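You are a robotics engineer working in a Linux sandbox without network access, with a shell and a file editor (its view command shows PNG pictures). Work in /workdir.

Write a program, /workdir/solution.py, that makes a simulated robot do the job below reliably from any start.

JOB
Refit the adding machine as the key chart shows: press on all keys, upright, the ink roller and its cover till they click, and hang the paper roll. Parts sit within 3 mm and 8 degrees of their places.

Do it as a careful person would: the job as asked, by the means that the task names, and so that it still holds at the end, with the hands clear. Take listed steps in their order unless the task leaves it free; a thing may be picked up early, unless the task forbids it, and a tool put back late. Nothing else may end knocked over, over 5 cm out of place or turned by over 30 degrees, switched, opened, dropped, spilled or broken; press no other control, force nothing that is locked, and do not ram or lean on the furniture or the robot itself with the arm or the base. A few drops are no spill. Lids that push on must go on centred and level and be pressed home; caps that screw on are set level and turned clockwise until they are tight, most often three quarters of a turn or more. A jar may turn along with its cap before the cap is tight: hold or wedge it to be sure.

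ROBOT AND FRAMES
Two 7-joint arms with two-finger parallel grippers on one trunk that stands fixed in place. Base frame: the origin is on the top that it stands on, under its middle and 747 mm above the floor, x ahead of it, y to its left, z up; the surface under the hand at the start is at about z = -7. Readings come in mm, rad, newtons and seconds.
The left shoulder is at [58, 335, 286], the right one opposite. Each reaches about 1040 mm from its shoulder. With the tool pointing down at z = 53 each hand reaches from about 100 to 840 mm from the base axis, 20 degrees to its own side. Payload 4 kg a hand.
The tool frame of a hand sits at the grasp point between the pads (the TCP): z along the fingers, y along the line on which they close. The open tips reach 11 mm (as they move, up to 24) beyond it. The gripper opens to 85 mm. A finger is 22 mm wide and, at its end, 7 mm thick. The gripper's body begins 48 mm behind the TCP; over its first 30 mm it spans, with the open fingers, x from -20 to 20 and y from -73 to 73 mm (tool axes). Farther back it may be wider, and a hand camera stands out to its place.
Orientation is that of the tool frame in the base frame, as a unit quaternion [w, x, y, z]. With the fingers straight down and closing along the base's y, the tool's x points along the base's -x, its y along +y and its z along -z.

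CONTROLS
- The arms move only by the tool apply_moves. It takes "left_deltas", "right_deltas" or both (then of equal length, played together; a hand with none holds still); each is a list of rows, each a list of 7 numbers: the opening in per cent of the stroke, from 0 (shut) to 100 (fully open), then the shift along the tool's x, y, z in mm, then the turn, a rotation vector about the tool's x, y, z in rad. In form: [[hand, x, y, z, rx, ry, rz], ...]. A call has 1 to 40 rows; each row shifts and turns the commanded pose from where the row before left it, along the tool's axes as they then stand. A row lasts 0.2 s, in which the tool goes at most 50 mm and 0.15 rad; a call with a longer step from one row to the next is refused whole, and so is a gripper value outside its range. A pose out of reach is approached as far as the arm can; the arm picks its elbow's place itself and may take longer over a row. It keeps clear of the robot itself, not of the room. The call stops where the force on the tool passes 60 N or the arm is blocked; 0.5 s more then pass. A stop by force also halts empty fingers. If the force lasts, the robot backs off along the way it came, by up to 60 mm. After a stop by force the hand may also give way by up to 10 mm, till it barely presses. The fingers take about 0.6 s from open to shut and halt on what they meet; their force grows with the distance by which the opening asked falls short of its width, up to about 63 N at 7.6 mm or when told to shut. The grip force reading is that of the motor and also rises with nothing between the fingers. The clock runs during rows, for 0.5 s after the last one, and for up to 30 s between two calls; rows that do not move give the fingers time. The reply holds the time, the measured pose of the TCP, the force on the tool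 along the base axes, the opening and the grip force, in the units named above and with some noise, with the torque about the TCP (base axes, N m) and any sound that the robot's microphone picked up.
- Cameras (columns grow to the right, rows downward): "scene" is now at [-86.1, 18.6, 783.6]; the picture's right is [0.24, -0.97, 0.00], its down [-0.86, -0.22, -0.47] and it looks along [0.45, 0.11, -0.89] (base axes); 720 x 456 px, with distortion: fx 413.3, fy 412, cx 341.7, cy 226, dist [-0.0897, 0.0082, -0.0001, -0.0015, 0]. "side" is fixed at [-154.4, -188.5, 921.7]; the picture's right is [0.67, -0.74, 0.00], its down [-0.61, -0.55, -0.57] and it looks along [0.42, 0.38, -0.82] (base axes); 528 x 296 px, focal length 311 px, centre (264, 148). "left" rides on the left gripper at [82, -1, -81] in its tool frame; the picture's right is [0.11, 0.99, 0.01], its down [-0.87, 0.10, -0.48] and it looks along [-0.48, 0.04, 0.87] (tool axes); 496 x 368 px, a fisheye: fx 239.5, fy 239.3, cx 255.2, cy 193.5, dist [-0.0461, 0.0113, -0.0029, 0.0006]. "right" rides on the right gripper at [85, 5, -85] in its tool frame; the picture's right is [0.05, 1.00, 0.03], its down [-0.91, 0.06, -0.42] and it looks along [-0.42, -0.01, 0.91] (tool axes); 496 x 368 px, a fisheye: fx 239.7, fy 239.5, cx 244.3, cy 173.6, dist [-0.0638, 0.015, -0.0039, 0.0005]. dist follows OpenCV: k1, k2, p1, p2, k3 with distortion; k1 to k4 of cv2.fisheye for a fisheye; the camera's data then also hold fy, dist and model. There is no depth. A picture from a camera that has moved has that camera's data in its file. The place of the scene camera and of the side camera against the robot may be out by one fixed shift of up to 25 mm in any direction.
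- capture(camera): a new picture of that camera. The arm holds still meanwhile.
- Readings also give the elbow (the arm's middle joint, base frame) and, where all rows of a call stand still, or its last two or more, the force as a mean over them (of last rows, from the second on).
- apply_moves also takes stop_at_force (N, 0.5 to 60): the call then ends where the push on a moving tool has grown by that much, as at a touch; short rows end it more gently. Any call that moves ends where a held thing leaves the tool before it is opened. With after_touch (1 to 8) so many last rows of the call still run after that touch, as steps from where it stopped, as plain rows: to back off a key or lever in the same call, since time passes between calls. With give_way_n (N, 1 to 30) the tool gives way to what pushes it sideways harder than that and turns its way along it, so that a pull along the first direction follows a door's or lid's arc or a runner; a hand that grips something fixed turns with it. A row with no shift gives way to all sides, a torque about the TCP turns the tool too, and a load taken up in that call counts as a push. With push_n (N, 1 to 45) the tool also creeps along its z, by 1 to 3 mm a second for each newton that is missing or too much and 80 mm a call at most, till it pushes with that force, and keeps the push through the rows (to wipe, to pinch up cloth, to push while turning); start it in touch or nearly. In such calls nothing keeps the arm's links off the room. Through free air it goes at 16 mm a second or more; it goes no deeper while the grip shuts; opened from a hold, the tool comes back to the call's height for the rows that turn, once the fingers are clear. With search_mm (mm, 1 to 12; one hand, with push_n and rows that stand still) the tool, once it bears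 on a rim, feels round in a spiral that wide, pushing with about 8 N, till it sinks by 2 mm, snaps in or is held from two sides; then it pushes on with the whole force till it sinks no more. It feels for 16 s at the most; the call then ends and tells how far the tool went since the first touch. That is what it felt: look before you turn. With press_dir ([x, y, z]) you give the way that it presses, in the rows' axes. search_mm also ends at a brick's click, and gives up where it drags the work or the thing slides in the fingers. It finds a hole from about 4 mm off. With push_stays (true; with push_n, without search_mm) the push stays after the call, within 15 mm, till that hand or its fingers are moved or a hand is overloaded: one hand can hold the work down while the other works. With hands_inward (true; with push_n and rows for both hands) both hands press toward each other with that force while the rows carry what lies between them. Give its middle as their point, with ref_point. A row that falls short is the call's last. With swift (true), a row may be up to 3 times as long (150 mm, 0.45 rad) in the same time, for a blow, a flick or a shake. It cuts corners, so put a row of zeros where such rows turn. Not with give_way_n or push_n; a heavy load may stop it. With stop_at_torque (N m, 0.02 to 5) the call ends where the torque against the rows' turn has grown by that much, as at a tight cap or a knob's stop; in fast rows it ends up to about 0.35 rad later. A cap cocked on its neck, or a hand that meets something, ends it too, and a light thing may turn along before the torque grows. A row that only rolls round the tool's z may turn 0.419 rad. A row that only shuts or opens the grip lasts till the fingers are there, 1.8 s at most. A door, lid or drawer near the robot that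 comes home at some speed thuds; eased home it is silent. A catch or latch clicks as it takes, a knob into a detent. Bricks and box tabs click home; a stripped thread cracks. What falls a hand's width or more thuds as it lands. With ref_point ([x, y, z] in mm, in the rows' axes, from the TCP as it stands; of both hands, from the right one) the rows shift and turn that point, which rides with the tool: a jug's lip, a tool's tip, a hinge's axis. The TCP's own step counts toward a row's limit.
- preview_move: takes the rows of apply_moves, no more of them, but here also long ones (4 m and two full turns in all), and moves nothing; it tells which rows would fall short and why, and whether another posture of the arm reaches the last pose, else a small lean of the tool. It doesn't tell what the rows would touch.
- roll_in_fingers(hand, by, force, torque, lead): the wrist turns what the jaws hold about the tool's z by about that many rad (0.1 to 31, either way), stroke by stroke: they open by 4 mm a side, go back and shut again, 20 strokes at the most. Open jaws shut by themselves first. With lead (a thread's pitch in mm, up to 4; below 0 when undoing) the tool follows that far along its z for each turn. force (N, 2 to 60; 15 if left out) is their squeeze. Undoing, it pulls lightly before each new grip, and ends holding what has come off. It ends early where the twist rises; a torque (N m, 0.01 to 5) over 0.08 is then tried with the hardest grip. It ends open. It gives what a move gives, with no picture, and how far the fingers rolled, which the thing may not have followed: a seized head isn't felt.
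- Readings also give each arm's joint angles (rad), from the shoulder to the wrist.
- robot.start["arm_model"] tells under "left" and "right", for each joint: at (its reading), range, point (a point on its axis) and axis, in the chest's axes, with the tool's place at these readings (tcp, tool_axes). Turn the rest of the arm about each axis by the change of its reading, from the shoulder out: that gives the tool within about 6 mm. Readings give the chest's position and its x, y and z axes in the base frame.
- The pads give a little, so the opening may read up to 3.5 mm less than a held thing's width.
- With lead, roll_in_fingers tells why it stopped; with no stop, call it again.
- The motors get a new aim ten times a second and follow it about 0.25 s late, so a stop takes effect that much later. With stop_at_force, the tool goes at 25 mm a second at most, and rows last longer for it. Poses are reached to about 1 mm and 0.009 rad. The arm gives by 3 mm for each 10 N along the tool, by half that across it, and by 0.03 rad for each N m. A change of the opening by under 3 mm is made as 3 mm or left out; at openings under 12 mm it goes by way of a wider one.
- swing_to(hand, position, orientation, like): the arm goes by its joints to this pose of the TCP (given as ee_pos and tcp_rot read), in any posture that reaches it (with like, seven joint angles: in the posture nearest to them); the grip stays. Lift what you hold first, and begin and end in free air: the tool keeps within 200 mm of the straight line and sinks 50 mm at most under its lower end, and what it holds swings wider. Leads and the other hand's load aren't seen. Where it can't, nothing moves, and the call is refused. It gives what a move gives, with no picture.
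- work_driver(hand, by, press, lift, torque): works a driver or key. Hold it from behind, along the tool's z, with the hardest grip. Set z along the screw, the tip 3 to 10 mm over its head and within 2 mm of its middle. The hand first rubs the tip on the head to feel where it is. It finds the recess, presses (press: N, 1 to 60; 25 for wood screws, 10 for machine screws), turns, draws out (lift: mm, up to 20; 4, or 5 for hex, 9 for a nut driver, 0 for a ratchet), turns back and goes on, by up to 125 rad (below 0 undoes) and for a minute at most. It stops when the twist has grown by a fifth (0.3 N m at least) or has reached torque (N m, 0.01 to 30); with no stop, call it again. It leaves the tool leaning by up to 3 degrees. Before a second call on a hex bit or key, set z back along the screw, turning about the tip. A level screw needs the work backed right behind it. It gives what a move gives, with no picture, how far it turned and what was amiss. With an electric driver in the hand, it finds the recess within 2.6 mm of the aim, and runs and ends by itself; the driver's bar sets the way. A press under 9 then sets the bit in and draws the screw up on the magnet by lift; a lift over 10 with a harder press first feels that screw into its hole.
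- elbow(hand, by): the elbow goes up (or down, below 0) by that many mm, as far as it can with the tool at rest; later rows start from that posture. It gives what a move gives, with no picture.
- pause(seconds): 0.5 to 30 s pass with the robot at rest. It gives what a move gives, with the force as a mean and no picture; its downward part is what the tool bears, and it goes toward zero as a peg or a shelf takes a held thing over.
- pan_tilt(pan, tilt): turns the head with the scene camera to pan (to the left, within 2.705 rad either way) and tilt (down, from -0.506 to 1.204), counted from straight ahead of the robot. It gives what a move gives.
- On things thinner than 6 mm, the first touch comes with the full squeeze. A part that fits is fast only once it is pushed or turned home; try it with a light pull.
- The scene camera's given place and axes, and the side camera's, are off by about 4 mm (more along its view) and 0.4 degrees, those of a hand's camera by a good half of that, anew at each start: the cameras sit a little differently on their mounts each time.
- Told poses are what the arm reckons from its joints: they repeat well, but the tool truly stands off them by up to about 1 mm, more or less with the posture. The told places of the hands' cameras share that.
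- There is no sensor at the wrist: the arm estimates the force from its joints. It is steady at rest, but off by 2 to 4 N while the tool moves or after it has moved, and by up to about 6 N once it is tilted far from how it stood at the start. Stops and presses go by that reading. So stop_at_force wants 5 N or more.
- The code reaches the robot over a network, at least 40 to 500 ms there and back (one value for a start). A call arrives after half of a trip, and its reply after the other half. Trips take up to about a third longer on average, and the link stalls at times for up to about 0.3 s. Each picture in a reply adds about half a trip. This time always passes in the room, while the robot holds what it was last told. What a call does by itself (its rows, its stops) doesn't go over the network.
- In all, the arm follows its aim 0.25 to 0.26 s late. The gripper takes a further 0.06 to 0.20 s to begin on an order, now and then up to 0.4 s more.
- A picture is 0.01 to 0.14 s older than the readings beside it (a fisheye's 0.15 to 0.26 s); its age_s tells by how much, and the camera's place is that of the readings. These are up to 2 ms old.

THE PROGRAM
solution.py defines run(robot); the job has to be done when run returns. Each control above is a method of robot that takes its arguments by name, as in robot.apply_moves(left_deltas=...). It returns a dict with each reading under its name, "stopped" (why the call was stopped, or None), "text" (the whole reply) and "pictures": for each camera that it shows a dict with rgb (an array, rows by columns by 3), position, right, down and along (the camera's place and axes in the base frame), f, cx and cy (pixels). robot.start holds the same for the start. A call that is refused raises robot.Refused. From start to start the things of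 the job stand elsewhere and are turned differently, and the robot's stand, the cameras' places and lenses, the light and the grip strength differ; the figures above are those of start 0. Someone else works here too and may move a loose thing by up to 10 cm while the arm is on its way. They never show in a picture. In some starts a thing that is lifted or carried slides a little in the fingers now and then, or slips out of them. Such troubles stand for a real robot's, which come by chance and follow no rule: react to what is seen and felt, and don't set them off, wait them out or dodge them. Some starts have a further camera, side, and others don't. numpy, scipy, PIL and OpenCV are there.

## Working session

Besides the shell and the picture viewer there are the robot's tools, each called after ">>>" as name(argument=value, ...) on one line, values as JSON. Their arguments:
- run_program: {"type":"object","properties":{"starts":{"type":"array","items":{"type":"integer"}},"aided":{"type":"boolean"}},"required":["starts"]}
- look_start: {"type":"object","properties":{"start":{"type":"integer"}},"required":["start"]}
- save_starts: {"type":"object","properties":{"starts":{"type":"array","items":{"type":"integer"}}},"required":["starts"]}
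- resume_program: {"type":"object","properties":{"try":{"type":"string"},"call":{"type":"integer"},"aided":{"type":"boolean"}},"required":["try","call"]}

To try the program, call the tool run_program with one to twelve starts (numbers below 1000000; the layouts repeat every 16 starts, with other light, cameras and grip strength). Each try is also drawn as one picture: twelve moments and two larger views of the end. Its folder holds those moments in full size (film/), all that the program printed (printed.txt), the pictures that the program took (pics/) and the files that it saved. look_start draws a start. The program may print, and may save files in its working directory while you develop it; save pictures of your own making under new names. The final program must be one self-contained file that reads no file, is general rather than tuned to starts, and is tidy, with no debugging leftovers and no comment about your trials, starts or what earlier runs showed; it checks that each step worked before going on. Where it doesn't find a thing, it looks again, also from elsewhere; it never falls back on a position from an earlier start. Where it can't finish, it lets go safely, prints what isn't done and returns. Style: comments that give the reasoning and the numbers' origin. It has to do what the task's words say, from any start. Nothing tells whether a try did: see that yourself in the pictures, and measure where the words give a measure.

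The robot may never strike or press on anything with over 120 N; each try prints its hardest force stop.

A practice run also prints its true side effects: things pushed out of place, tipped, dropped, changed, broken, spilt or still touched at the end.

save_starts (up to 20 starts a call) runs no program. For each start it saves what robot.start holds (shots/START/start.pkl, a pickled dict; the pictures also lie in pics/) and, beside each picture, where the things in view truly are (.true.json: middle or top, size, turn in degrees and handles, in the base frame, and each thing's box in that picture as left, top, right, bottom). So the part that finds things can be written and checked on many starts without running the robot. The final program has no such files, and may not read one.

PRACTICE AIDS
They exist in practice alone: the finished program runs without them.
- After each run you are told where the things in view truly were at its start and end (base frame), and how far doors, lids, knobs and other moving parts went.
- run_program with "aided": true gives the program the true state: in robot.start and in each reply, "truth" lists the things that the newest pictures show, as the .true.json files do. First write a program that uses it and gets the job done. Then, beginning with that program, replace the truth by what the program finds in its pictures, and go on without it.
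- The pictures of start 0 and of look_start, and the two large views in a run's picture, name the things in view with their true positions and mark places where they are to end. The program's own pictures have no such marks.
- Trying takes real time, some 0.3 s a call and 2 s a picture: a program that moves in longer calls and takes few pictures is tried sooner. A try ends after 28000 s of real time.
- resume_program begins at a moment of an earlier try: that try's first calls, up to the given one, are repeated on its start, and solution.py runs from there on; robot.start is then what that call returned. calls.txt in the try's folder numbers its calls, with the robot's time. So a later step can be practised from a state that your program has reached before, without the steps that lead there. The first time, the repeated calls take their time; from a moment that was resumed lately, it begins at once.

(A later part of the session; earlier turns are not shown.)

View /workdir/v/m.png

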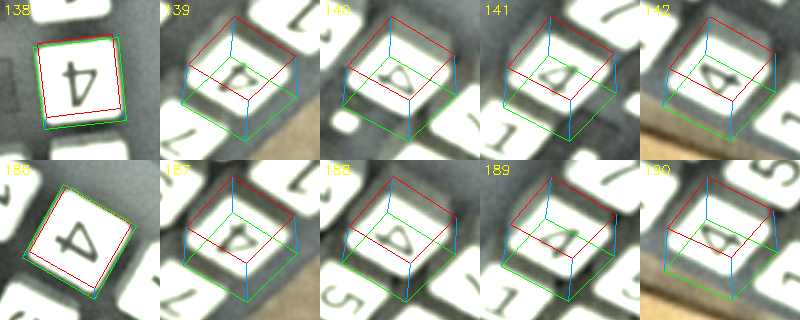

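```bash
cd /workdir && wc -l src/*.py && cat src/j_job.py
```

```text
   157 src/a_base.py
   184 src/b_arm.py
   162 src/c_edges.py
   183 src/d_machine.py
   226 src/e_fit.py
   409 src/f_parts.py
    64 src/g_chart.py
   138 src/h_desk.py
   364 src/i_hands.py
   465 src/j_job.py
  2352 total


# ----------------------------------------------------------------------------
# The job
# ----------------------------------------------------------------------------
# Where the middles of the seated parts lie in the machine's frame at scale 1; the heights are found by touch.
KEY_HEIGHT = 40.4
SEATS = {"ink roller": (0, 96, 61.4), "cover": (0, 96, 61.5), "paper roll": (0, 160.2, 70.8)}


class Job(Scout):
    """Fetches the parts one by one and fits them."""

    def __init__(self, robot):
        super().__init__(robot)
        self.failures, self.tried_grasps, self.slides = [], [], collections.Counter()
        # A refused call, or a fit that a poor picture leaves without a solution, is a setback like any other.
        self.mishaps = (Setback, robot.Refused, ValueError, cv2.error)

    # --- Planning ---

    def seats(self, part):
        """The poses in the machine's frame at which a part sits right. Some look the same turned round."""
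        if part.glyph:
            column, row = self.layout[part.name]
            middle, ways = [(column - 2) * PITCH, -row * PITCH, KEY_HEIGHT], {"0": 2, "point": 4}.get(part.name, 1)
        else:
            middle, ways = SEATS[part.name], 2
        spins = np.arange(-0.6, 0.61, 0.15) if isinstance(part, Roll) else [0]
        return [pose(self.machine.scale * np.array(middle), turn(Z * 2 * math.pi * way / ways) @ turn(X * spin))
                for way in range(ways) for spin in spins]

    def best_seat(self, arm, hold):
        """The cost and the seat at which an arm best puts a part that it holds in this way, or None."""
        options = []
        for seat in self.seats(hold.part) if is_direct(hold) else []:
            tool = self.machine.frame @ seat @ hold.tool
            # The machine may yet shift a little, so the pose has to be in reach with some to spare.
            outward = 3 * unit((tool[:3, 3] - arm.shoulder) * [1, 1, 0])
            if all(arm.posture(shifted(tool, shift)) is not None for shift in (outward, -outward, 70 * Z)):
                room = self.desk.room(shifted(tool, 2 * Z), hold.width + 5)
                if room > -4:
                    options.append((0.3 * max(0, 4 - room) + norm(tool[:2, 2]), seat))
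        return min(options, key=lambda option: option[0], default=None)

    def can_fit(self, arm, part):
        return any(self.best_seat(arm, hold) for hold in holds(part, leans=[0]))

    def advances(self, arm, hold, frame):
        """Whether a hold takes a part from a pose to its seat, or a quarter turn nearer to upright."""
        return bool(self.best_seat(arm, hold)) or turns_left(hold.part, rest_for(hold)) < turns_left(hold.part, frame)

    def is_beyond(self, arm, spots):
        """Each arm keeps away from the other's foot, where that one is parked."""
        other = self.left if arm is self.right else self.right
        return (norm((spots - arm.shoulder)[..., :2]) > 590) | (norm((spots - other.shoulder)[..., :2]) < 190)

    def arm_for(self, sighting):
        def cost(arm):
            radius = norm((sighting.spot - arm.shoulder)[:2])       # within 250 mm the hand has to lean
            return self.is_beyond(arm, sighting.spot), not self.can_fit(arm, sighting.part), radius < 250, radius
        return min(self.arms, key=cost)

    def plan(self, seen, eye, skews):
        """The ways to pick a part up, the best first. The costs weigh room against lean, detours and turning."""
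        arm, part, machine = self.arm, seen.part, self.machine
        relief = self.desk.relief(part.box(seen.frame).grown(2.5), eye)
        boxes = [box for box in (*machine.stems(), *machine.part_boxes()) if box.distance(seen.spot) < 60]
        grasps, upright = [], not turns_left(part, seen.frame)
        for hold in holds(part, seen.frame, skews=skews):
            tool = seen.frame @ hold.tool
            if arm.posture(tool) is None:
                continue
            rooms = {play: self.room(arm, tool, hold.span + play, relief, boxes, APPROACH) for play in (9, 5)}
            cost, play = min((max(0, 4 - room) ** 2 / 3 + (9 - play) / 4, play) for play, room in rooms.items())
            seat = self.best_seat(arm, hold)
            cost += seat[0] if seat else 5 if upright or self.advances(arm, hold, seen.frame) else 9
            cost += 2 * (abs(rest_for(hold)[2] @ part.size) > 2 * part.size.min())     # stood on end, it could topple
            cost += hold.span / 30 + 4 * min(abs(hold.lean), 0.72) + 2 * abs(tool[2, 1])
            cost += 0.2 * abs(arm.posture(tool)[6] - arm.joints[6])
            cost += 4 * sum(np.all(np.array(gap_between(tool, tried)) < [15, 0.2]) for tried in self.tried_grasps)
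            grasps.append(Grasp(cost, hold, tool, hold.span + play))
        return sorted(grasps, key=lambda grasp: grasp.cost)

    def choose(self, seen, eye):
        """A cramped part waits till its neighbours are gone; each failure makes it put up with less room."""
        for skews in ([0], SKEWS):
            for grasp in self.plan(seen, eye, skews)[:15]:
                if (grasp.cost < 12 + 12 * self.failed_at(seen.spot)
                        and self.allowed([grasp.tool @ pose(-50 * Z), grasp.tool])):
                    return grasp
        raise Setback(f"there is no room yet to grip the {seen.part.name}")

    def failed_at(self, spot):
        return sum(norm((spot - other)[:2]) < 15 for other in self.failures)

    # --- Picking up ---

    def is_holding(self):
        """The pads give by up to 3.5 mm; empty jaws go on to the opening asked."""
        return self.load is not None and self.arm.gap > max(self.arm.opening + 0.8, self.load.width - 4)

    def pick(self, seen, eye):
        arm, part = self.arm, seen.part
        grasp = self.choose(seen, eye)
        hold = grasp.hold
        log("grasp", grasp.cost, hold.width, grasp.opening, "lean", hold.lean, arm.polar(grasp.tool, arm.posture(grasp.tool)))  #DEV
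        self.tried_grasps.append(grasp.tool)
        arm.opening = grasp.opening
        self.travel(grasp.tool @ pose(-(clear_of(hold) + 40) * Z), arm.tool[2, 3] - self.desk.level + 13)
        arm.approach(grasp.tool @ pose(-clear_of(hold) * Z), 4)
        self.check_place(seen, arm.look())
        if arm.feel(grasp.tool):
            # Just short of its depth, a fingertip has only met the board beside the part.
            arm.rest()
            log("  short", (inverse(grasp.tool) @ arm.tool)[:3, 3])  #DEV
            if gap_between(arm.tool, grasp.tool)[0] > 2.5:
                raise Setback(f"the hand met something beside the {part.name}")
        else:
            arm.rest()
            arm.reach(grasp.tool, 0.5)
        # The pads centre the part between them and square it up; along them it stays where it is.
        error = (inverse(grasp.tool) @ arm.tool)[:3, 3]
        self.load = hold._replace(tool=hold.tool @ pose(error * [1, 0, 1]))
        arm.grip(hold.width - handling(part).squeeze)
        log("  gap", arm.gap, hold.width, arm.reply[arm.side + "_gripper_force"], error)  #DEV
        if not self.is_holding() or arm.gap > hold.span + 2.2:
            self.release()
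            raise Missing(f"the fingers did not close on the {part.name}")
        self.lifted.add(part)
        lift = unit(Z + uppermost(seen.frame, part.size)[0][:3, 2])
        if seen.spot[2] > self.desk.level + 35 and arm.feel(shifted(arm.tool, 12 * lift), 15):
            self.release()
            raise Setback(f"the {part.name} is stuck")
        if not arm.move([shifted(arm.tool, 30 * lift)], step=10, still=0):
            raise Setback(arm.reply["stopped"])
        self.desk.cells[self.desk.around(seen.spot, part.size[:2].min() / 2)] = self.desk.BARE

    def check_place(self, seen, view):
        """Checks that a part still lies between the fingers: no place near by may match the picture clearly better."""
        shifts = plane_grid(np.eye(4), 17, 17, 1.0).reshape(-1, 3)
        scores = contour_match(view, seen.part, seen.frame, [shifted(seen.frame, shift) for shift in shifts])
        there = scores[norm(shifts) < 2.3 + 0.5 * self.failed_at(seen.spot)].max()
        log("  there", there, scores.max() - there, shifts[scores.argmax()], bool(mark(view, "pre", seen.part, seen.frame)))  #DEV
        if there < max(0.3, scores.max() - 0.15):
            raise Missing(f"the {seen.part.name} has been moved")

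    def check_hold(self, view):
        """Checks that the part has not slid along the pads or swung between them."""
        part, frame = self.load.part, view.tool @ inverse(self.load.tool)
        if not self.is_holding():
            raise Setback(f"the {part.name} slipped out")
        pads = view.tool @ pose(Z * (tip_reach(self.load.width) - 3))
        slides = np.array(list(itertools.product(np.arange(-8, 9) * 0.75, np.arange(-2, 9) * 0.75, np.arange(-3, 4) / 10)))
        frames = [pads @ pose([x, 0, z], turn(Y * swing)) @ inverse(pads) @ frame for x, z, swing in slides]
        scores = contour_match(view, part, frame, frames)
        gain = scores.max() - scores[np.all(np.abs(slides) < [0.8, 1.6, 0.01], 1)].max()
        log("  hold", gain, slides[scores.argmax()], bool(mark(view, "held", part, frame)))  #DEV
        # If it seems to slide time after time, the picture misleads, and the touch at the seat has to tell.
        if gain > 0.15 and self.slides[part] < 2:
            self.slides[part] += 1
            raise Setback(f"the {part.name} slid in the fingers")

    # --- Putting down ---

    def release(self):
        """Opens the fingers a little and draws them back off the part."""
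        hold, self.load = self.load, None
        self.arm.grip(max(hold.width, self.arm.gap) + 5)
        self.arm.move([self.arm.tool @ pose(-(clear_of(hold) + 4) * Z)], step=10)

    def landing(self):
        """A pose for the held part on a clear spot, with room for this hand and for the grasp that is to follow."""
        arm, desk, hold = self.arm, self.desk, self.load
        taker = next((other for other in (arm, *self.arms) if self.can_fit(other, hold.part)), arm)
        way = pose(rotation=rest_for(hold))
        onward = [other for other in holds(hold.part, way, [0]) if self.advances(taker, other, way)]
        size = np.abs(way[:3, :3] @ hold.part.size)
        spots, clear = desk.clearings()
        for name, margin in (("deck", 10), ("forks", 35)):
            clear = np.minimum(clear, self.machine.shape(name).distance(spots) - margin)
        usable = clear > size[:2].max() / 2 + 4
        for user in (arm, taker):
            usable &= (norm((spots - user.shoulder)[:, :2]) > 275) & ~self.is_beyond(user, spots)
        for spot in (*self.failures, *(seen.spot for seen in self.sightings)):
            usable &= norm((spots - spot)[:, :2]) > 30
        costs = (norm(spots - arm.tool[:3, 3]) + norm(spots - self.machine.frame[:3, 3])
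                 - 25 * np.minimum(clear, size[:2].max() / 2 + 30) - 8 * np.minimum(norm(spots), 220))
        relief, best = desk.relief(), (-10, None)

        def room(user, tool, width):
            if self.is_cramped(tool) or user.posture(shifted(tool, 60 * Z)) is None:
                return -99
            return self.room(user, tool, width + 7, relief, approach=APPROACH[::2])

        facing = heading(arm.tool[:3, 1]) - heading((way @ hold.tool)[:3, 1])
        for spot, angle in itertools.product(spots[usable][np.argsort(costs[usable])][:80], sorted(ROLLS, key=abs)):
            frame = pose(spot + Z * size[2] / 2, turn(Z * (facing + angle))) @ way
            merit = min(room(arm, frame @ hold.tool, hold.span) - 3, 0)
            if merit > best[0]:
                merit -= 3 * all(room(taker, frame @ other.tool, other.width) < 3 for other in onward)
                best = max(best, (merit, frame), key=lambda option: option[0])
            if merit == 0:
                break
        if best[1] is None:
            raise Setback(f"there is no free spot for the {hold.part.name}")
        return best[1]

    def set_down(self):
        """Sets the held part flat on the desk, to be gripped anew."""
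        arm, desk, hold = self.arm, self.desk, self.load
        radius = hold.part.size.max() / 2
        for attempt in range(1, 5):
            frame = self.landing()
            tool, spot = frame @ hold.tool, frame[:3, 3]
            self.failures.append(spot)      # till the part is down, so that a spot that fails is not chosen again
            self.travel(shifted(tool, 60 * Z), CRUISE + radius)
            view = arm.look()
            desk.seen_from[desk.around(spot, radius + 20)] = np.inf
            desk.note(view, [box.grown(5) for box in self.carried(view)])
            if np.mean(desk.cells[desk.around(spot, radius + 8)] == desk.TAKEN) > 0.06 * attempt:
                continue
            touched = arm.feel(shifted(tool, -10 * Z), 7)
            arm.rest()
            log("set down", hold.part.name, touched, arm.tool[:3, 3] - tool[:3, 3], spot, turns_left(hold.part, frame))  #DEV
            if not self.is_holding():
                raise Setback(f"the {hold.part.name} slipped out")
            if touched and arm.tool[2, 3] < tool[2, 3] + BOARD + 6:
                self.sightings.append(Sighting(1.1, hold.part, arm.tool @ inverse(hold.tool)))
                desk.cells[desk.around(spot, radius)] = desk.TAKEN
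                self.failures.pop()
                self.release()
                return
        raise Setback(f"the {hold.part.name} did not come down on the desk")

    def bring(self):
        """Carries the held part to just above its seat, by sight. Returns the seat."""
        arm, machine, hold = self.arm, self.machine, self.load
        low = min(hold.part.size[2], 28) + 5
        for _ in range(3):
            _, seat = self.best_seat(arm, hold) or (None, None)
            if seat is None:
                raise Setback(f"the seat of the {hold.part.name} is out of the {arm.side} arm's reach")
            for height in (max(low + 30, CRUISE - (seat @ hold.tool)[2, 3]), low):
                (self.travel if height > low else arm.approach)(machine.frame @ shifted(seat, Z * height) @ hold.tool)
                view = arm.look()
                self.check_hold(view)
                if not self.follow_machine(view):
                    break
            else:
                return seat
            self.find_machine()
        raise Setback("the machine does not show clearly past the hand")

    def fit(self):
        """Sets the held part on its seat and presses it home."""
        arm, machine, hold = self.arm, self.machine, self.load
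        part, seat = hold.part, self.bring()
        home, entry, clicks = machine.frame @ seat @ hold.tool, handling(part).entry, arm.clicks
        arm.approach(shifted(home, Z * (entry + 3)), 0.4)
        # A fingertip would wedge in the gap beside a fitted key and lift the machine, so it stops at that key's top.
        hemmed = part.glyph and self.desk.room(home, hold.width + 5, boxes=machine.part_boxes()) < 0.5
        floor = (hold.tool[2, 3] - tip_reach(hold.width) - part.size[2] / 2) + 0.7 if hemmed else 10
        touched = arm.feel(shifted(home, -floor * Z), 6 if isinstance(part, Roll) else 10, step=2)
        arm.rest()
        proud = arm.tool[2, 3] - home[2, 3]
        log("  landed", part.name, touched, arm.tool[:3, 3] - home[:3, 3], arm.force, arm.clicks - clicks, arm.gap)  #DEV
        # A part that stands 6 mm proud rests on top of its stem, peg or plinth, or beside the forks' notches.
        if not (touched or hemmed) or not self.is_holding() or (proud > 6 and arm.clicks == clicks):
            raise Setback(f"the {part.name} did not go onto its seat")
        self.release()
        if not isinstance(part, Roll):
            self.press(part, seat, proud, clicks)
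        machine.fitted[part] = seat

    def press(self, part, seat, proud, clicks):
        """Presses a part with the shut fingertips, harder each time, till it clicks."""
        arm = self.arm
        arm.grip(0)
        axes = turn(swing_between(arm.tool[:3, 2], -Z)) @ arm.tool[:3, :3]
        home = pose((self.machine.frame @ seat @ part.top)[:3, 3] + Z * tip_reach(0), axes)
        arm.reach(shifted(home, Z * (proud + 4)), 1.0)
        for force in (15, 28, 40, 50, 57):      # the fits take up to 42 N, and the arm gives by 3 mm for each 10 N
            touched = arm.feel(shifted(home, -Z * (8 + force / 2.5)), force, step=2)
            log("  press", force, touched, arm.tool[:3, 3] - home[:3, 3], arm.clicks - clicks)  #DEV
            if arm.clicks > clicks or not touched or arm.tool[2, 3] > home[2, 3] + 6:
                break
        height = arm.tool[2, 3] - home[2, 3]
        arm.move([shifted(home, 25 * Z)], step=15, still=0)
        # Without the sound, a part that lies as low as its seat under the full force is home all the same.
        if not touched or not -4 < height < (3 if arm.clicks > clicks else 0):
            raise Lost(f"the {part.name} did not click home")

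    def press_fallen(self, seen):
        """A part that has fallen squarely onto its own seat only needs the press. Tells whether it had."""
        part, machine = seen.part, self.machine
        offsets = [inverse(machine.frame @ seat) @ seen.frame for seat in self.seats(part)]
        if not any(np.all(np.abs(offset[:3, 3]) < [2.5, 2.5, 6]) and norm(turn_of(offset[:3, :3])) < 0.15
                   for offset in offsets):
            return False
        for arm, hold in itertools.product((self.arm, *self.arms), holds(part, leans=[0])):
            _, seat = self.best_seat(arm, hold) or (None, None)
            if seat is not None:
                if not isinstance(part, Roll):
                    self.use(arm)
                    self.travel(shifted(machine.frame @ seat @ hold.tool, 50 * Z))
                    self.press(part, seat, 6, arm.clicks)
                machine.fitted[part] = seat
                return True
        return False

    # --- The whole ---

    def fetch(self, sighting):
        """Takes the part at a sighting to its seat or, if it cannot be held for that, to a better spot."""
        self.sightings.remove(sighting)
        try:
            self.use(self.arm_for(sighting))
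            seen, eye = self.inspect(sighting, Sighting.SURE - 0.06 * self.failed_at(sighting.spot))
            sighting = seen
            if seen.part not in self.due():
                self.sightings.append(seen)
            elif not self.press_fallen(seen):
                self.pick(seen, eye)
                (self.fit if self.best_seat(self.arm, self.load) else self.set_down)()
        except self.mishaps as mishap:
            say(f"Setback: {mishap}.")
            log("SETBACK", mishap, self.arm.tool[:3, 3], self.arm.gap, "" if isinstance(mishap, Setback) else traceback.format_exc())  #DEV
            self.failures.append(sighting.spot)
            if self.load or isinstance(mishap, Lost):
                self.recover(sighting.part)
            elif not isinstance(mishap, Missing):
                self.sightings.append(sighting)
                self.rise()
            elif sighting.score > Sighting.SURE:
                self.recover(sighting.part, sighting.spot)

    def rise(self):
        arm = self.arm
        if arm.tool[2, 3] < self.desk.level + CRUISE - 10:
            back = shifted(arm.tool, 10 * Z) if self.load else arm.tool @ pose(-25 * Z)
            arm.move([back, shifted(back, Z * max(0, self.desk.level + CRUISE - back[2, 3]))], step=20)

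    def recover(self, part, spot=None):
        """Sets a part down if it is still held. Otherwise looks for it round a spot, or under the hand."""
        for roll in (None, -1.6, 1.6):
            try:
                self.rise()
                if self.is_holding():
                    self.set_down()
                    return
                self.load, spot = None, self.arm.tool[:3, 3] if spot is None else spot
                new = [seen for seen in self.search(spot, roll, 280 if roll else 190)
                       if paint_of(seen.part) == paint_of(part)]
                log("  new", [(s.part.name, round(float(s.score), 2), *s.spot.round().astype(int).tolist()) for s in new])  #DEV
                if new:
                    new[0].score += 1       # it is fetched next, as it may lie in the other parts' way
                    return
            except self.mishaps as mishap:
                say(f"Setback: {mishap}.")
                log("SETBACK2", mishap, self.arm.gap, "" if isinstance(mishap, Setback) else traceback.format_exc())  #DEV
        if self.is_holding():
            raise Setback(f"the {part.name} could not be set down")
        self.load = None

    def due(self):
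        """The parts of the first step that is not done: the keys, then roller, cover and roll."""
        loose = self.loose_parts()
        return [part for part in loose if part.glyph] or loose[:1]

    def next_sighting(self):
        """Sure sightings come first, then those that failed least, and the hands change over as seldom as may be."""
        kinds = {(paint_of(part), bool(part.glyph)) for part in self.due()}
        options = [seen for seen in self.sightings if (paint_of(seen.part), bool(seen.part.glyph)) in kinds
                   and self.failed_at(seen.spot) < (5 if seen.score > Sighting.SURE else 2)]
        return min(options, default=None, key=lambda seen: (
            seen.score < Sighting.SURE, self.failed_at(seen.spot) // 2, self.arm_for(seen) is not self.arm,
            self.failed_at(seen.spot), -seen.score))

    def review(self):
        """Looks at the fitted parts from above. What does not show on its seat counts as loose again."""
        machine = self.machine
        for part_of, middle in ((True, [0, -37, STEM_TOP]), (False, [0, 125, 70])):
            doubted = [part for part in machine.fitted if bool(part.glyph) == part_of]
            for roll in (None, -1.6, 1.6):
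                if doubted:
                    view = self.look_at(place(machine.frame, machine.scale * np.array(middle)), 190, 35, roll)
                    if not self.follow_machine(view):
                        self.find_machine()
                        continue
                    doubted = [part for part in doubted if not self.shows_seated(part, view)]
            for part in doubted:
                say(f"The {part.name} does not show on its seat.")
                log("SETBACK not seated", part.name)  #DEV
                self.recover(part, (machine.frame @ machine.fitted.pop(part))[:3, 3])

    def shows_seated(self, part, view):
        frame = self.machine.frame @ self.machine.fitted[part]
        log("  review", part.name, likeness(part, frame, view), bool(mark(view, "review")))  #DEV
        if part.name == "ink roller" and self.parts["cover"] in self.machine.fitted:
            return True
        return likeness(part, frame, view) > 0.6

    def prepare(self):
        for arm in self.arms:
            self.park(arm)
        self.overview()
        for arm in (self.right, self.left):
            self.use(arm)
            for tries_left in range(3, -1, -1):
                try:
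                    self.calibrate()
                    break
                except self.mishaps as mishap:
                    say(f"Setback: {mishap}.")
                    log("SETBACK", mishap)  #DEV
                    if not tries_left:
                        raise
            self.survey()

    def work(self):
        surveys = 0
        for _ in range(6 * len(self.parts)):
            if not self.due():
                return
            sighting, keys_due = self.next_sighting(), bool(self.due()[0].glyph)
            if sighting:
                self.fetch(sighting)
                if not self.due() or (keys_due and not self.due()[0].glyph):
                    self.review()
            elif surveys < 3:
                surveys += 1
                self.failures.clear()
                for arm in sorted(self.arms, key=lambda arm: arm is not self.arm):
                    self.use(arm)
                    self.find_machine()
                    self.search(self.machine.frame[:3, 3])
                    self.survey(1.6 * surveys)
            else:
                return

    def leave(self):
        """Lets go of anything still held, low over whatever is under it, and takes the hand away."""
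        if self.is_holding():
            self.arm.feel(shifted(self.arm.tool, Z * (self.desk.level - self.arm.tool[2, 3])), step=5)
            self.release()
        if self.arm:
            self.park(self.arm)

    def run(self):
        for steps in ((self.prepare, self.work), (self.leave,)):
            try:
                for step in steps:
                    step()
            except self.mishaps as mishap:
                print(f"Stopped: {mishap}.")
                log(traceback.format_exc())  #DEV
        left = [part.name for part in self.loose_parts()] if self.parts else ["everything"]
        print(f"Not fitted: {', '.join(left)}." if left else "All parts are fitted.")


def run(robot):
    robot = dev_start(robot)  #DEV
    Job(robot).run()
    dev_end(_S["job"])  #DEV
```

```bash
cd /workdir && cat src/i_hands.py
```

```text
# ----------------------------------------------------------------------------
# Ways to hold the parts
# ----------------------------------------------------------------------------
Handling = collections.namedtuple("Handling", "depth squeeze entry")
# depth: how far the fingertips go below the part's top. squeeze: how much narrower than the part the jaws
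# are told to be. entry: how far above its seat the part first meets its stem, peg or fork.
# The gaps between keys are narrower than a finger. So a key is held only by its top 4.5 mm, which lets it
# onto its stem by 2.5 mm before the fingertips land on its neighbours.
KEY_HANDLING = Handling(4.5, 6.0, 7.4)
HANDLING = {"ink roller": Handling(9.0, 5.5, 8.0), "cover": Handling(14.0, 4.5, 24.0),
            "paper roll": Handling(32.0, 3.0, 15.0)}
WIDEST = 55.0       # wider than this, the open hand finds no room between other things
LEANS = (0, -0.25, 0.25, -0.45, 0.45, -0.6, 0.6, -0.72, 0.72)       # about the closing line; above 0 the camera rises
# A part is turned over by gripping it at one of these leans and setting it down at the other, 90 degrees on.
# The camera needs more room above the desk than the back of the hand does.
TURNING_LEANS = (55 * DEG, -35 * DEG)

SKEWS = (-0.45, -0.22, 0.22, 0.45)      # a part that cannot be gripped square is taken by two corners, and set down

# tool: its pose in the part's frame. width: of the part. span: what the jaws have to clear, more if they are askew.
Hold = collections.namedtuple("Hold", "part tool width span lean")
Grasp = collections.namedtuple("Grasp", "cost hold tool opening")


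def handling(part):
    return HANDLING.get(part.name, KEY_HANDLING)


def turns_left(part, frame):
    """How often a part that lies at a pose has to be turned by a quarter to stand upright."""
    up = np.abs(frame[2, :3]).argmax()
    if up == 2:
        return 0 if frame[2, 2] > 0 else 2
    return 1 if part.size[1 - up] < WIDEST else 2


def holds(part, frame=np.eye(4), leans=LEANS, skews=(0,)):
    """The ways to take a part that lies at a pose."""
    lying, size = uppermost(frame, part.size)
    for quarter, skew in itertools.product(range(0, 4, 2 if isinstance(part, Roll) else 1), skews):
        length, width = size[quarter % 2], size[1 - quarter % 2]
        top = inverse(frame) @ lying @ pose(Z * size[2] / 2, turn(Z * (quarter * math.pi / 2 + skew)) @ FINGERS_DOWN)
        span = width * math.cos(skew) + min(length, 1.6 * FINGER_WIDTH) * abs(math.sin(skew))
        tips = {}
        for lean in leans:
            # A leaning pad holds with its low corner, so that goes 2 mm deeper, and toward the part's middle.
            sink = handling(part).depth + 2 * bool(lean) - FINGER_WIDTH / 2 * abs(math.sin(lean))
            tips[lean] = pose([6 * math.sin(lean), 0, sink], turn(Y * lean))
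        for lean in TURNING_LEANS if turns_left(part, frame) else ():
            # A bite of 6 mm into a key's edge keeps the pads' corners 3 mm above the desk at both leans.
            bite = 6 + 0.7 * (size.min() - 15)
            tips[lean] = pose(-X * math.copysign(length / 2, lean), turn(Y * lean)) @ pose(Z * bite)
        if width < WIDEST:
            for lean, tip in tips.items():
                yield Hold(part, top @ tip @ pose(-Z * tip_reach(width)), width, span, lean)


def rest_for(hold):
    """The turn with which a held part is best set on the desk: as nearly upright as the hand can lean."""
    corners = place(hold.tool, [[x, 0, tip_reach(hold.width)] for x in (-FINGER_WIDTH / 2, FINGER_WIDTH / 2)])

    def cost(way):
        tool = way @ hold.tool[:3, :3]
        lean = math.atan2(tool[2, 0], -tool[2, 2])
        fingers_first = np.min(corners @ way[2]) < 1.5 - abs(way[2] @ hold.part.size) / 2
        return fingers_first or abs(tool[2, 1]) > 0.1 or not -0.75 < lean < 1.0, turns_left(hold.part, way), abs(lean)
    return min(CUBE_TURNS, key=cost)


def is_direct(hold):
    """Whether a part is held straight from its top, as it has to be to go onto the machine."""
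    return hold.tool[2, 2] < -0.99 and hold.span == hold.width


def clear_of(hold):
    """How far the hand has to draw back for the fingers to be off the part."""
    return max(handling(hold.part).depth, 0.6 * hold.part.size.min() * bool(hold.lean)) + 6


# ----------------------------------------------------------------------------
# Getting about and looking
# ----------------------------------------------------------------------------
CRUISE = 140.0      # the TCP's height over the desk at which a held key clears the forks by 15 mm
ELBOW_RADIUS = 55.0
APPROACH = (0, 20, 45)      # distances from a grasp at which the way in is checked
ROLLS = np.arange(-2.8, 2.81, 0.4)


class Scout:
    """Moves the hands about, one at a time, and keeps track of where things are."""

    def __init__(self, robot):
        self.robot = robot
        self.left, self.right = self.arms = [Arm(robot, side) for side in ("left", "right")]
        self.arm = None         # the one at work; the other is parked
        self.load = None        # its hold on what it carries
        self.desk = self.machine = None
        self.layout, self.parts, self.sightings = {}, {}, []
        self.lifted = set()     # only these parts can have fallen on the machine

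    def unwind(self, arm):
        """The first and third joints creep against each other as the arm works; a swing sets them back."""
        if abs(arm.joints[2]) > 0.6:
            bearing, *_, roll = arm.polar(arm.tool, arm.joints)
            aloft = arm.from_polar([bearing, 330, 380, 0, 0, np.clip(roll, -2.6, 2.6)])
            if self.desk:
                aloft = arm.from_polar([np.clip(bearing, -0.3, 0.3), 330, 300, 0, 0, np.clip(roll, -2.6, 2.6)])
                self.travel(aloft)
            arm.unfold(aloft)

    def park(self, arm):
        side = np.sign(arm.shoulder[1])
        self.unwind(arm)
        arm.follow(arm.route(arm.from_polar([0.5 * side, 270, 330, 0, 0, -0.8 * side]), 330))

    def use(self, arm):
        if self.arm not in (arm, None):
            self.park(self.arm)
        self.arm = arm
        self.unwind(arm)

    def travel(self, goal, height=CRUISE, tolerance=4.0):
        """Takes the hand to a pose by way of a height over the desk, or higher if something is in the way."""
        arm, desk = self.arm, self.desk
        if arm.posture(goal) is None:
            raise Setback(f"a pose is out of the {arm.side} arm's reach")
        gap = max(arm.gap, arm.opening)
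        least = min(6, desk.room(arm.tool, gap) - 1, desk.room(goal, gap) - 1)
        routes = []
        for rise in (0, 60, 140, 220):
            route = arm.route(goal, desk.level + height + rise)
            routes.append((min(desk.room(tool, gap) for tool in route), route))
            if routes[-1][0] >= least:
                break
        arm.follow(max(routes, key=lambda option: option[0])[1])
        arm.reach(goal, tolerance)

    def room(self, arm, tool, gap, relief=(), boxes=(), approach=(0,)):
        """How far an arm stays from everything at a pose and on the way in; -99 if that is out of reach."""
        postures = [arm.posture(tool @ pose(-back * Z)) for back in approach]
        if any(angles is None for angles in postures):
            return -99
        elbow = [wall.distance(arm.elbow_at(postures[0])) - ELBOW_RADIUS for wall in self.desk.walls]
        return min(elbow + [self.desk.room(tool @ pose(-back * Z), gap, relief, boxes) for back in approach])

    def is_cramped(self, tool):
        """Whether the hand comes so near an arm's foot or the mast that the robot may refuse the pose."""
        points = place(tool, [[0, 0, 0], [85, 0, -85]])
        return any(norm((points - post)[:, :2]).min() < 200 for post in (self.left.shoulder, self.right.shoulder, -50 * X))

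    def allowed(self, poses):
        return not self.is_cramped(poses[-1]) or self.arm.can_follow(
            self.arm.route(poses[0], self.desk.level + CRUISE) + poses[1:])

    def carried(self, view):
        """The boxes that cover what the hand holds in a view."""
        if not self.load:
            return []
        part, frame = self.load.part, view.tool @ inverse(self.load.tool)
        return [Box(frame, np.ptp(part.corners(np.eye(4)), axis=0) + 5)]

    def look_at(self, spot, distance, ahead=0.0, roll=None, apart=(), flank=None):
        """A view of a spot from a distance above it. With ahead, the spot lies that far toward the fingers.

        The view is from another direction than those of the views named under apart. Given the normal
        of a flank, the hand dips its camera to face that.
        """
        arm, desk = self.arm, self.desk
        if not self.load:
            arm.opening = STROKE
        roll = arm.sense * arm.joints[6] if roll is None else roll
        outward, options = turn(Z * heading(spot - arm.shoulder)), []
        dipped = FINGERS_DOWN if flank is None else FINGERS_DOWN @ turn(-0.5 * Y)
        for angle, lean, extra in itertools.product([roll, *ROLLS], np.arange(-0.3, 0.75, 0.15), (0, 25, 50, 90)):
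            axes = outward @ turn(Y * lean) @ turn(Z * angle) @ dipped
            tool = pose(spot - axes @ (arm.mount[:3, 3] * [1, 0, 1] + [-ahead, 0, distance + extra]), axes)
            sight = unit(place(tool, arm.mount[:3, 3]) - spot)
            if (sight[2] > 0.5 and (flank is None or sight @ flank > 0.65)
                    and all(norm(sight - unit(view.eye - spot)) > 0.28 for view in apart)):
                options.append((0.3 * abs(angle - roll) + 4 * abs(lean) + extra / 50, tool))
        for _, tool in sorted(options, key=lambda option: option[0]):
            # The fingertips stay above everything that lies about, wherever that may have been moved.
            high = place(tool, hand_points(round(arm.opening))[0])[:, 2].min() > max(desk.level + 62, spot[2] + 30)
            if high and self.room(arm, tool, arm.opening) > 8 and self.allowed([tool]):
                self.travel(tool, 0 if norm((arm.tool[:3, 3] - spot)[:2]) < 120 else CRUISE, 25)
                return arm.look()
        raise Setback(f"the {arm.side} hand finds no place to look from")

    # --- The machine ---

    def overview(self):
        """Finds the machine and reads the chart with the head's camera."""
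        for pan, tilt in ((0.15, 1.05), (0.35, 0.95), (-0.1, 0.95), (0.15, 0.8)):
            self.robot.pan_tilt(pan=pan, tilt=tilt)
            self.robot.pause(seconds=0.5)
            view = View(self.robot.capture(camera="scene")["pictures"]["scene"])
            score, machine = spot(Machine(), view, X * 330, 300, np.arange(0, 360, 5) * DEG, (0.95, 1.03), 4.0)
            chart = Chart.find(view)
            self.layout, legible = chart.read(view)
            log("overview", score, legible, machine.frame[:3, 3])  #DEV
            if score > 0.33 and legible > 0.75:
                self.machine, self.desk = machine, Desk(machine, chart, self.arms)
                return
        raise Setback("the machine and its chart were not found")

    def calibrate(self):
        """Measures the machine and the working hand's camera."""
        arm, machine = self.arm, self.machine
        side, before = np.sign(arm.shoulder[1]), machine.frame[:3, 3]
        finger_views = []
        for roll in (0.3 * side, -0.6 * side):      # there the fingers show against wood
            self.travel(arm.from_polar([-0.15 * side, 330, 170, 0, 0, roll]))
            finger_views.append(arm.look())
        # Two heights at one roll give the scale; the other rolls tell how the camera is turned.
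        views = []
        for distance, roll in ((330, -2.4), (160, -2.4), (200, -0.8), (200, 0.8)):
            views.append(self.look_at(place(machine.frame, [0, -20, STEM_TOP]), distance, 55, roll * side))
            if len(views) == 1:
                machine.frame = machine.seek(views[0], 130, 30 * DEG, [machine.scale]).frame
        measured = copy.copy(machine)
        arm.mount = calibrate(measured, views, finger_views)
        machine.frame, machine.scale = measured.frame, measured.scale
        arm.tints = machine.tints(views)
        log("calibrated", arm.side, machine.frame[:3, 3], heading(machine.frame[:3, 0]) / DEG, machine.scale * 267, arm.mount[:3, 3] - arm.told_mount[:3, 3], *arm.tints, calibrate.debug)  #DEV
        # The head's camera is off by one shift of up to 25 mm, for the chart as for the machine.
        if not self.parts and norm(machine.frame[:3, 3] - before) < 35:
            self.desk.chart.frame = shifted(self.desk.chart.frame, machine.frame[:3, 3] - before)
        self.parts = self.parts or catalogue(machine.scale)
        for view in (*finger_views, *views[1:]):
            view.tints = arm.tints
            self.desk.note(view)

    def follow_machine(self, view):
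        """Corrects the machine's pose by a view. Tells whether it was seen where it was expected."""
        before = self.machine.frame
        support = self.machine.track(view, self.carried(view))
        log("  track", support, self.machine.frame[:3, 3] - before[:3, 3], gap_between(before, self.machine.frame)[1] / DEG)  #DEV
        if support < 0.33:
            self.machine.frame = before
        return support >= 0.33

    def find_machine(self):
        """Finds the machine again after it has been moved: from high up, then from near."""
        machine, before = self.machine, self.machine.frame
        for roll in (None, -1.6, 1.6):
            for distance, span, play in ((330, 130, 30 * DEG), (230, 12, 2.5 * DEG)):
                view = self.look_at(place(machine.frame, [0, 0, STEM_TOP]), distance, 15, roll)
                machine.frame = machine.seek(view, span, play, [machine.scale], self.carried(view)).frame
            if self.follow_machine(view):
                log("machine moved", machine.frame[:3, 3] - before[:3, 3], gap_between(before, machine.frame)[1] / DEG)  #DEV
                return
            machine.frame = before
        raise Setback("the machine was not found again")

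    # --- The parts ---

    def loose_parts(self):
        return [part for part in self.parts.values() if part not in self.machine.fitted]

    def scan(self, view, middle, radius):
        """Enters a view in the map, and returns the loose parts that it shows round a point."""
        desk, machine, parts = self.desk, self.machine, self.loose_parts()
        desk.note(view)
        middle = np.array([*middle[:2], desk.level])
        blockers = [*desk.solids(), *machine.part_boxes()]
        found = (spot_parts(view, parts, middle + Z * BOARD / 2, radius, blockers)
                 + spot_strays(view, parts, middle + Z * desk.HEIGHT, radius, blockers))
        found = [seen for seen, astray in zip(found, desk.on_fixtures([seen.spot for seen in found]))
                 if not astray or seen.score > 0.85]
        # What has fallen on the machine shows among its own pale parts, or hides a fitted key's legend.
        top = machine.box(0, 17, 46, (170, 244, 0.1))
        fallen = [part for part in parts if part in self.lifted]
        if fallen and top.distance(middle) < radius + 46:
            pale = [part.box(machine.frame @ seat).grown(1.5) for part, seat in machine.fitted.items()
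                    if not part.glyph or likeness(part, machine.frame @ seat, view) > 0.6]
            pale += [machine.shape("display").grown(1)]
            found += [seen for seen in spot_strays(view, fallen, middle + Z * 46 * machine.scale, radius, pale)
                      if top.distance(seen.spot) < 1]
        return distinct(found)

    def search(self, spot, roll=None, radius=190):
        """Looks round a spot. Returns the sightings that are new."""
        view = self.look_at(np.array([*spot[:2], self.desk.level]), 260, 65, roll)
        found = self.scan(view, spot, radius)
        new = [seen for seen in found if all(norm(seen.spot - old.spot) > 12 or paint_of(old.part) != paint_of(seen.part)
                                             for old in self.sightings)]
        self.sightings = distinct(self.sightings + found)
        return new

    def survey(self, turned=0.0):
        """Looks over the working arm's half of the desk, in two rings round its foot."""
        arm = self.arm
        side = np.sign(arm.shoulder[1])
        for bearing, radius in ((-1.0, 300), (-0.45, 370), (0.05, 380), (0.4, 390), (0.7, 220), (1.2, 110), (-0.4, 140)):
            try:
                self.search(arm.shoulder + radius * turn(Z * side * bearing)[:, 0], -side * (2.4 - turned))
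            except Setback as setback:
                say(f"One look was left out: {setback}.")
            self.desk.find_walls()
        log("survey", [(s.part.name, round(float(s.score), 2), *s.spot.round().astype(int).tolist()) for s in self.sightings])  #DEV

    def inspect(self, sighting, least):
        """Measures what lies at a sighting from close by. Returns the result and the eye of the top view."""
        desk, machine, paint = self.desk, self.machine, paint_of(sighting.part)
        distance = max(desk.level + 160 - sighting.spot[2], 135)
        top = self.look_at(sighting.spot, distance, 8 + 0.3 * sighting.part.size.max())
        near = [seen for seen in self.scan(top, sighting.spot, 25) if paint_of(seen.part) == paint]
        if not near:
            raise Missing(f"the {sighting.part.name} is not where it was seen")
        seen = max(near, key=lambda other: other.score - norm(other.spot - sighting.spot) / 50)
        alike = [part for part in self.loose_parts()
                 if paint_of(part) == paint and bool(part.glyph) == bool(seen.part.glyph)]
        on_machine = machine.shape("deck").distance(seen.spot - 25 * Z) < 8 and seen.spot[2] > desk.level + 35
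        groups = [[box for box in boxes if box.distance(seen.spot) < 45]
                  for boxes in (machine.stems(), machine.part_boxes(), [machine.shape("display")])]
        gauge = Gauge([top], desk.solids(), [group for group in groups if group and on_machine])
        found = None
        if seen.part.glyph and seen.score > 0.6:
            gauge.views.append(self.look_at(seen.spot, distance, 85, apart=[top]))
            if paint_share(gauge.views[1], seen.part, seen.spot) < 0.1:
                raise Missing(f"the {seen.part.name} has been moved")
            found = gauge.upright_key(seen, [key for key in alike if kind(key) == kind(seen.part)])
        if not found or found.score < Sighting.SURE:
            gauge.views = [top]
            found = self.inspect_all_round(gauge, Sighting(0, seen.part, pose(seen.spot, sighting.frame[:3, :3])), alike)
        if found.part.glyph and found.frame[2, 2] > 0.7 and found.score >= least:
            found = self.inspect_legend(gauge, found, [key for key in alike if kind(key) == kind(found.part)])
        mark(top, "seen", found.part, found.frame, len(gauge.views))  #DEV
        log("seen", found.part.name, seen.score, found.score, found.spot - Z * desk.level, heading(found.frame[:3, 0]) / DEG, "tilt", math.acos(np.clip(found.frame[2, 2], -1, 1)) / DEG)  #DEV
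        if found.score < least:
            raise Missing(f"the {seen.part.name} did not show clearly")
        return found, top.eye

    def inspect_legend(self, gauge, key, keys):
        """Adds views from above till it is clear which key this is, and which way round."""
        for roll in (2.0, 0.0, -2.0, None):
            key, lead = gauge.likeliest(key, keys)
            log("  lead", key.part.name, lead, heading(key.frame[:3, 0]) / DEG) if lead < 0.1 else 0  #DEV
            if lead > 0.06 or roll is None:     # one view leads by about 0.1, give or take 0.03
                return key
            with contextlib.suppress(Setback):
                gauge.views.append(self.look_at(key.spot, 135, 10, roll))

    def inspect_all_round(self, gauge, seen, alike):
        """Measures a part that shows no legend, and finds the face on which it lies."""
        for roll in np.array([2.4, 0.8, -0.8, -2.4]) * np.copysign(1, self.arm.sense * self.arm.joints[6]):
            with contextlib.suppress(Setback):      # a side from which it cannot be seen is left out
                gauge.views.append(self.look_at(seen.spot, 150, 125, roll, gauge.views))
        outline = gauge.outline(seen, alike)
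        if isinstance(outline.part, Roll):
            return gauge.confirmed(outline)
        ways = gauge.ways(outline, alike, seen.frame)
        log("  ways", [(round(float(w.score), 2), w.part.name, *w.frame[:3, 2].round(1).tolist()) for w in ways[:8:2]])  #DEV
        rival = next(way for way in ways if way.frame[:3, 2] @ ways[0].frame[:3, 2] < 0.5)
        lying = [way.frame[:3, 2] for way in (ways[0], rival) if abs(way.frame[2, 2]) < 0.7]
        if lying and rival.score > ways[0].score - 1:
            for flank in (lying[0], -lying[0]):
                with contextlib.suppress(Setback):
                    gauge.views.append(self.look_at(outline.spot, 130, 70, flank=flank))
            ways = gauge.ways(gauge.fits([outline], 3, (1, 0))[0], alike, seen.frame)
            log("  ways", len(gauge.views), [(round(float(w.score), 2), w.part.name, *w.frame[:3, 2].round(1).tolist()) for w in ways[:8:2]])  #DEV
        return gauge.confirmed(ways[0])
```

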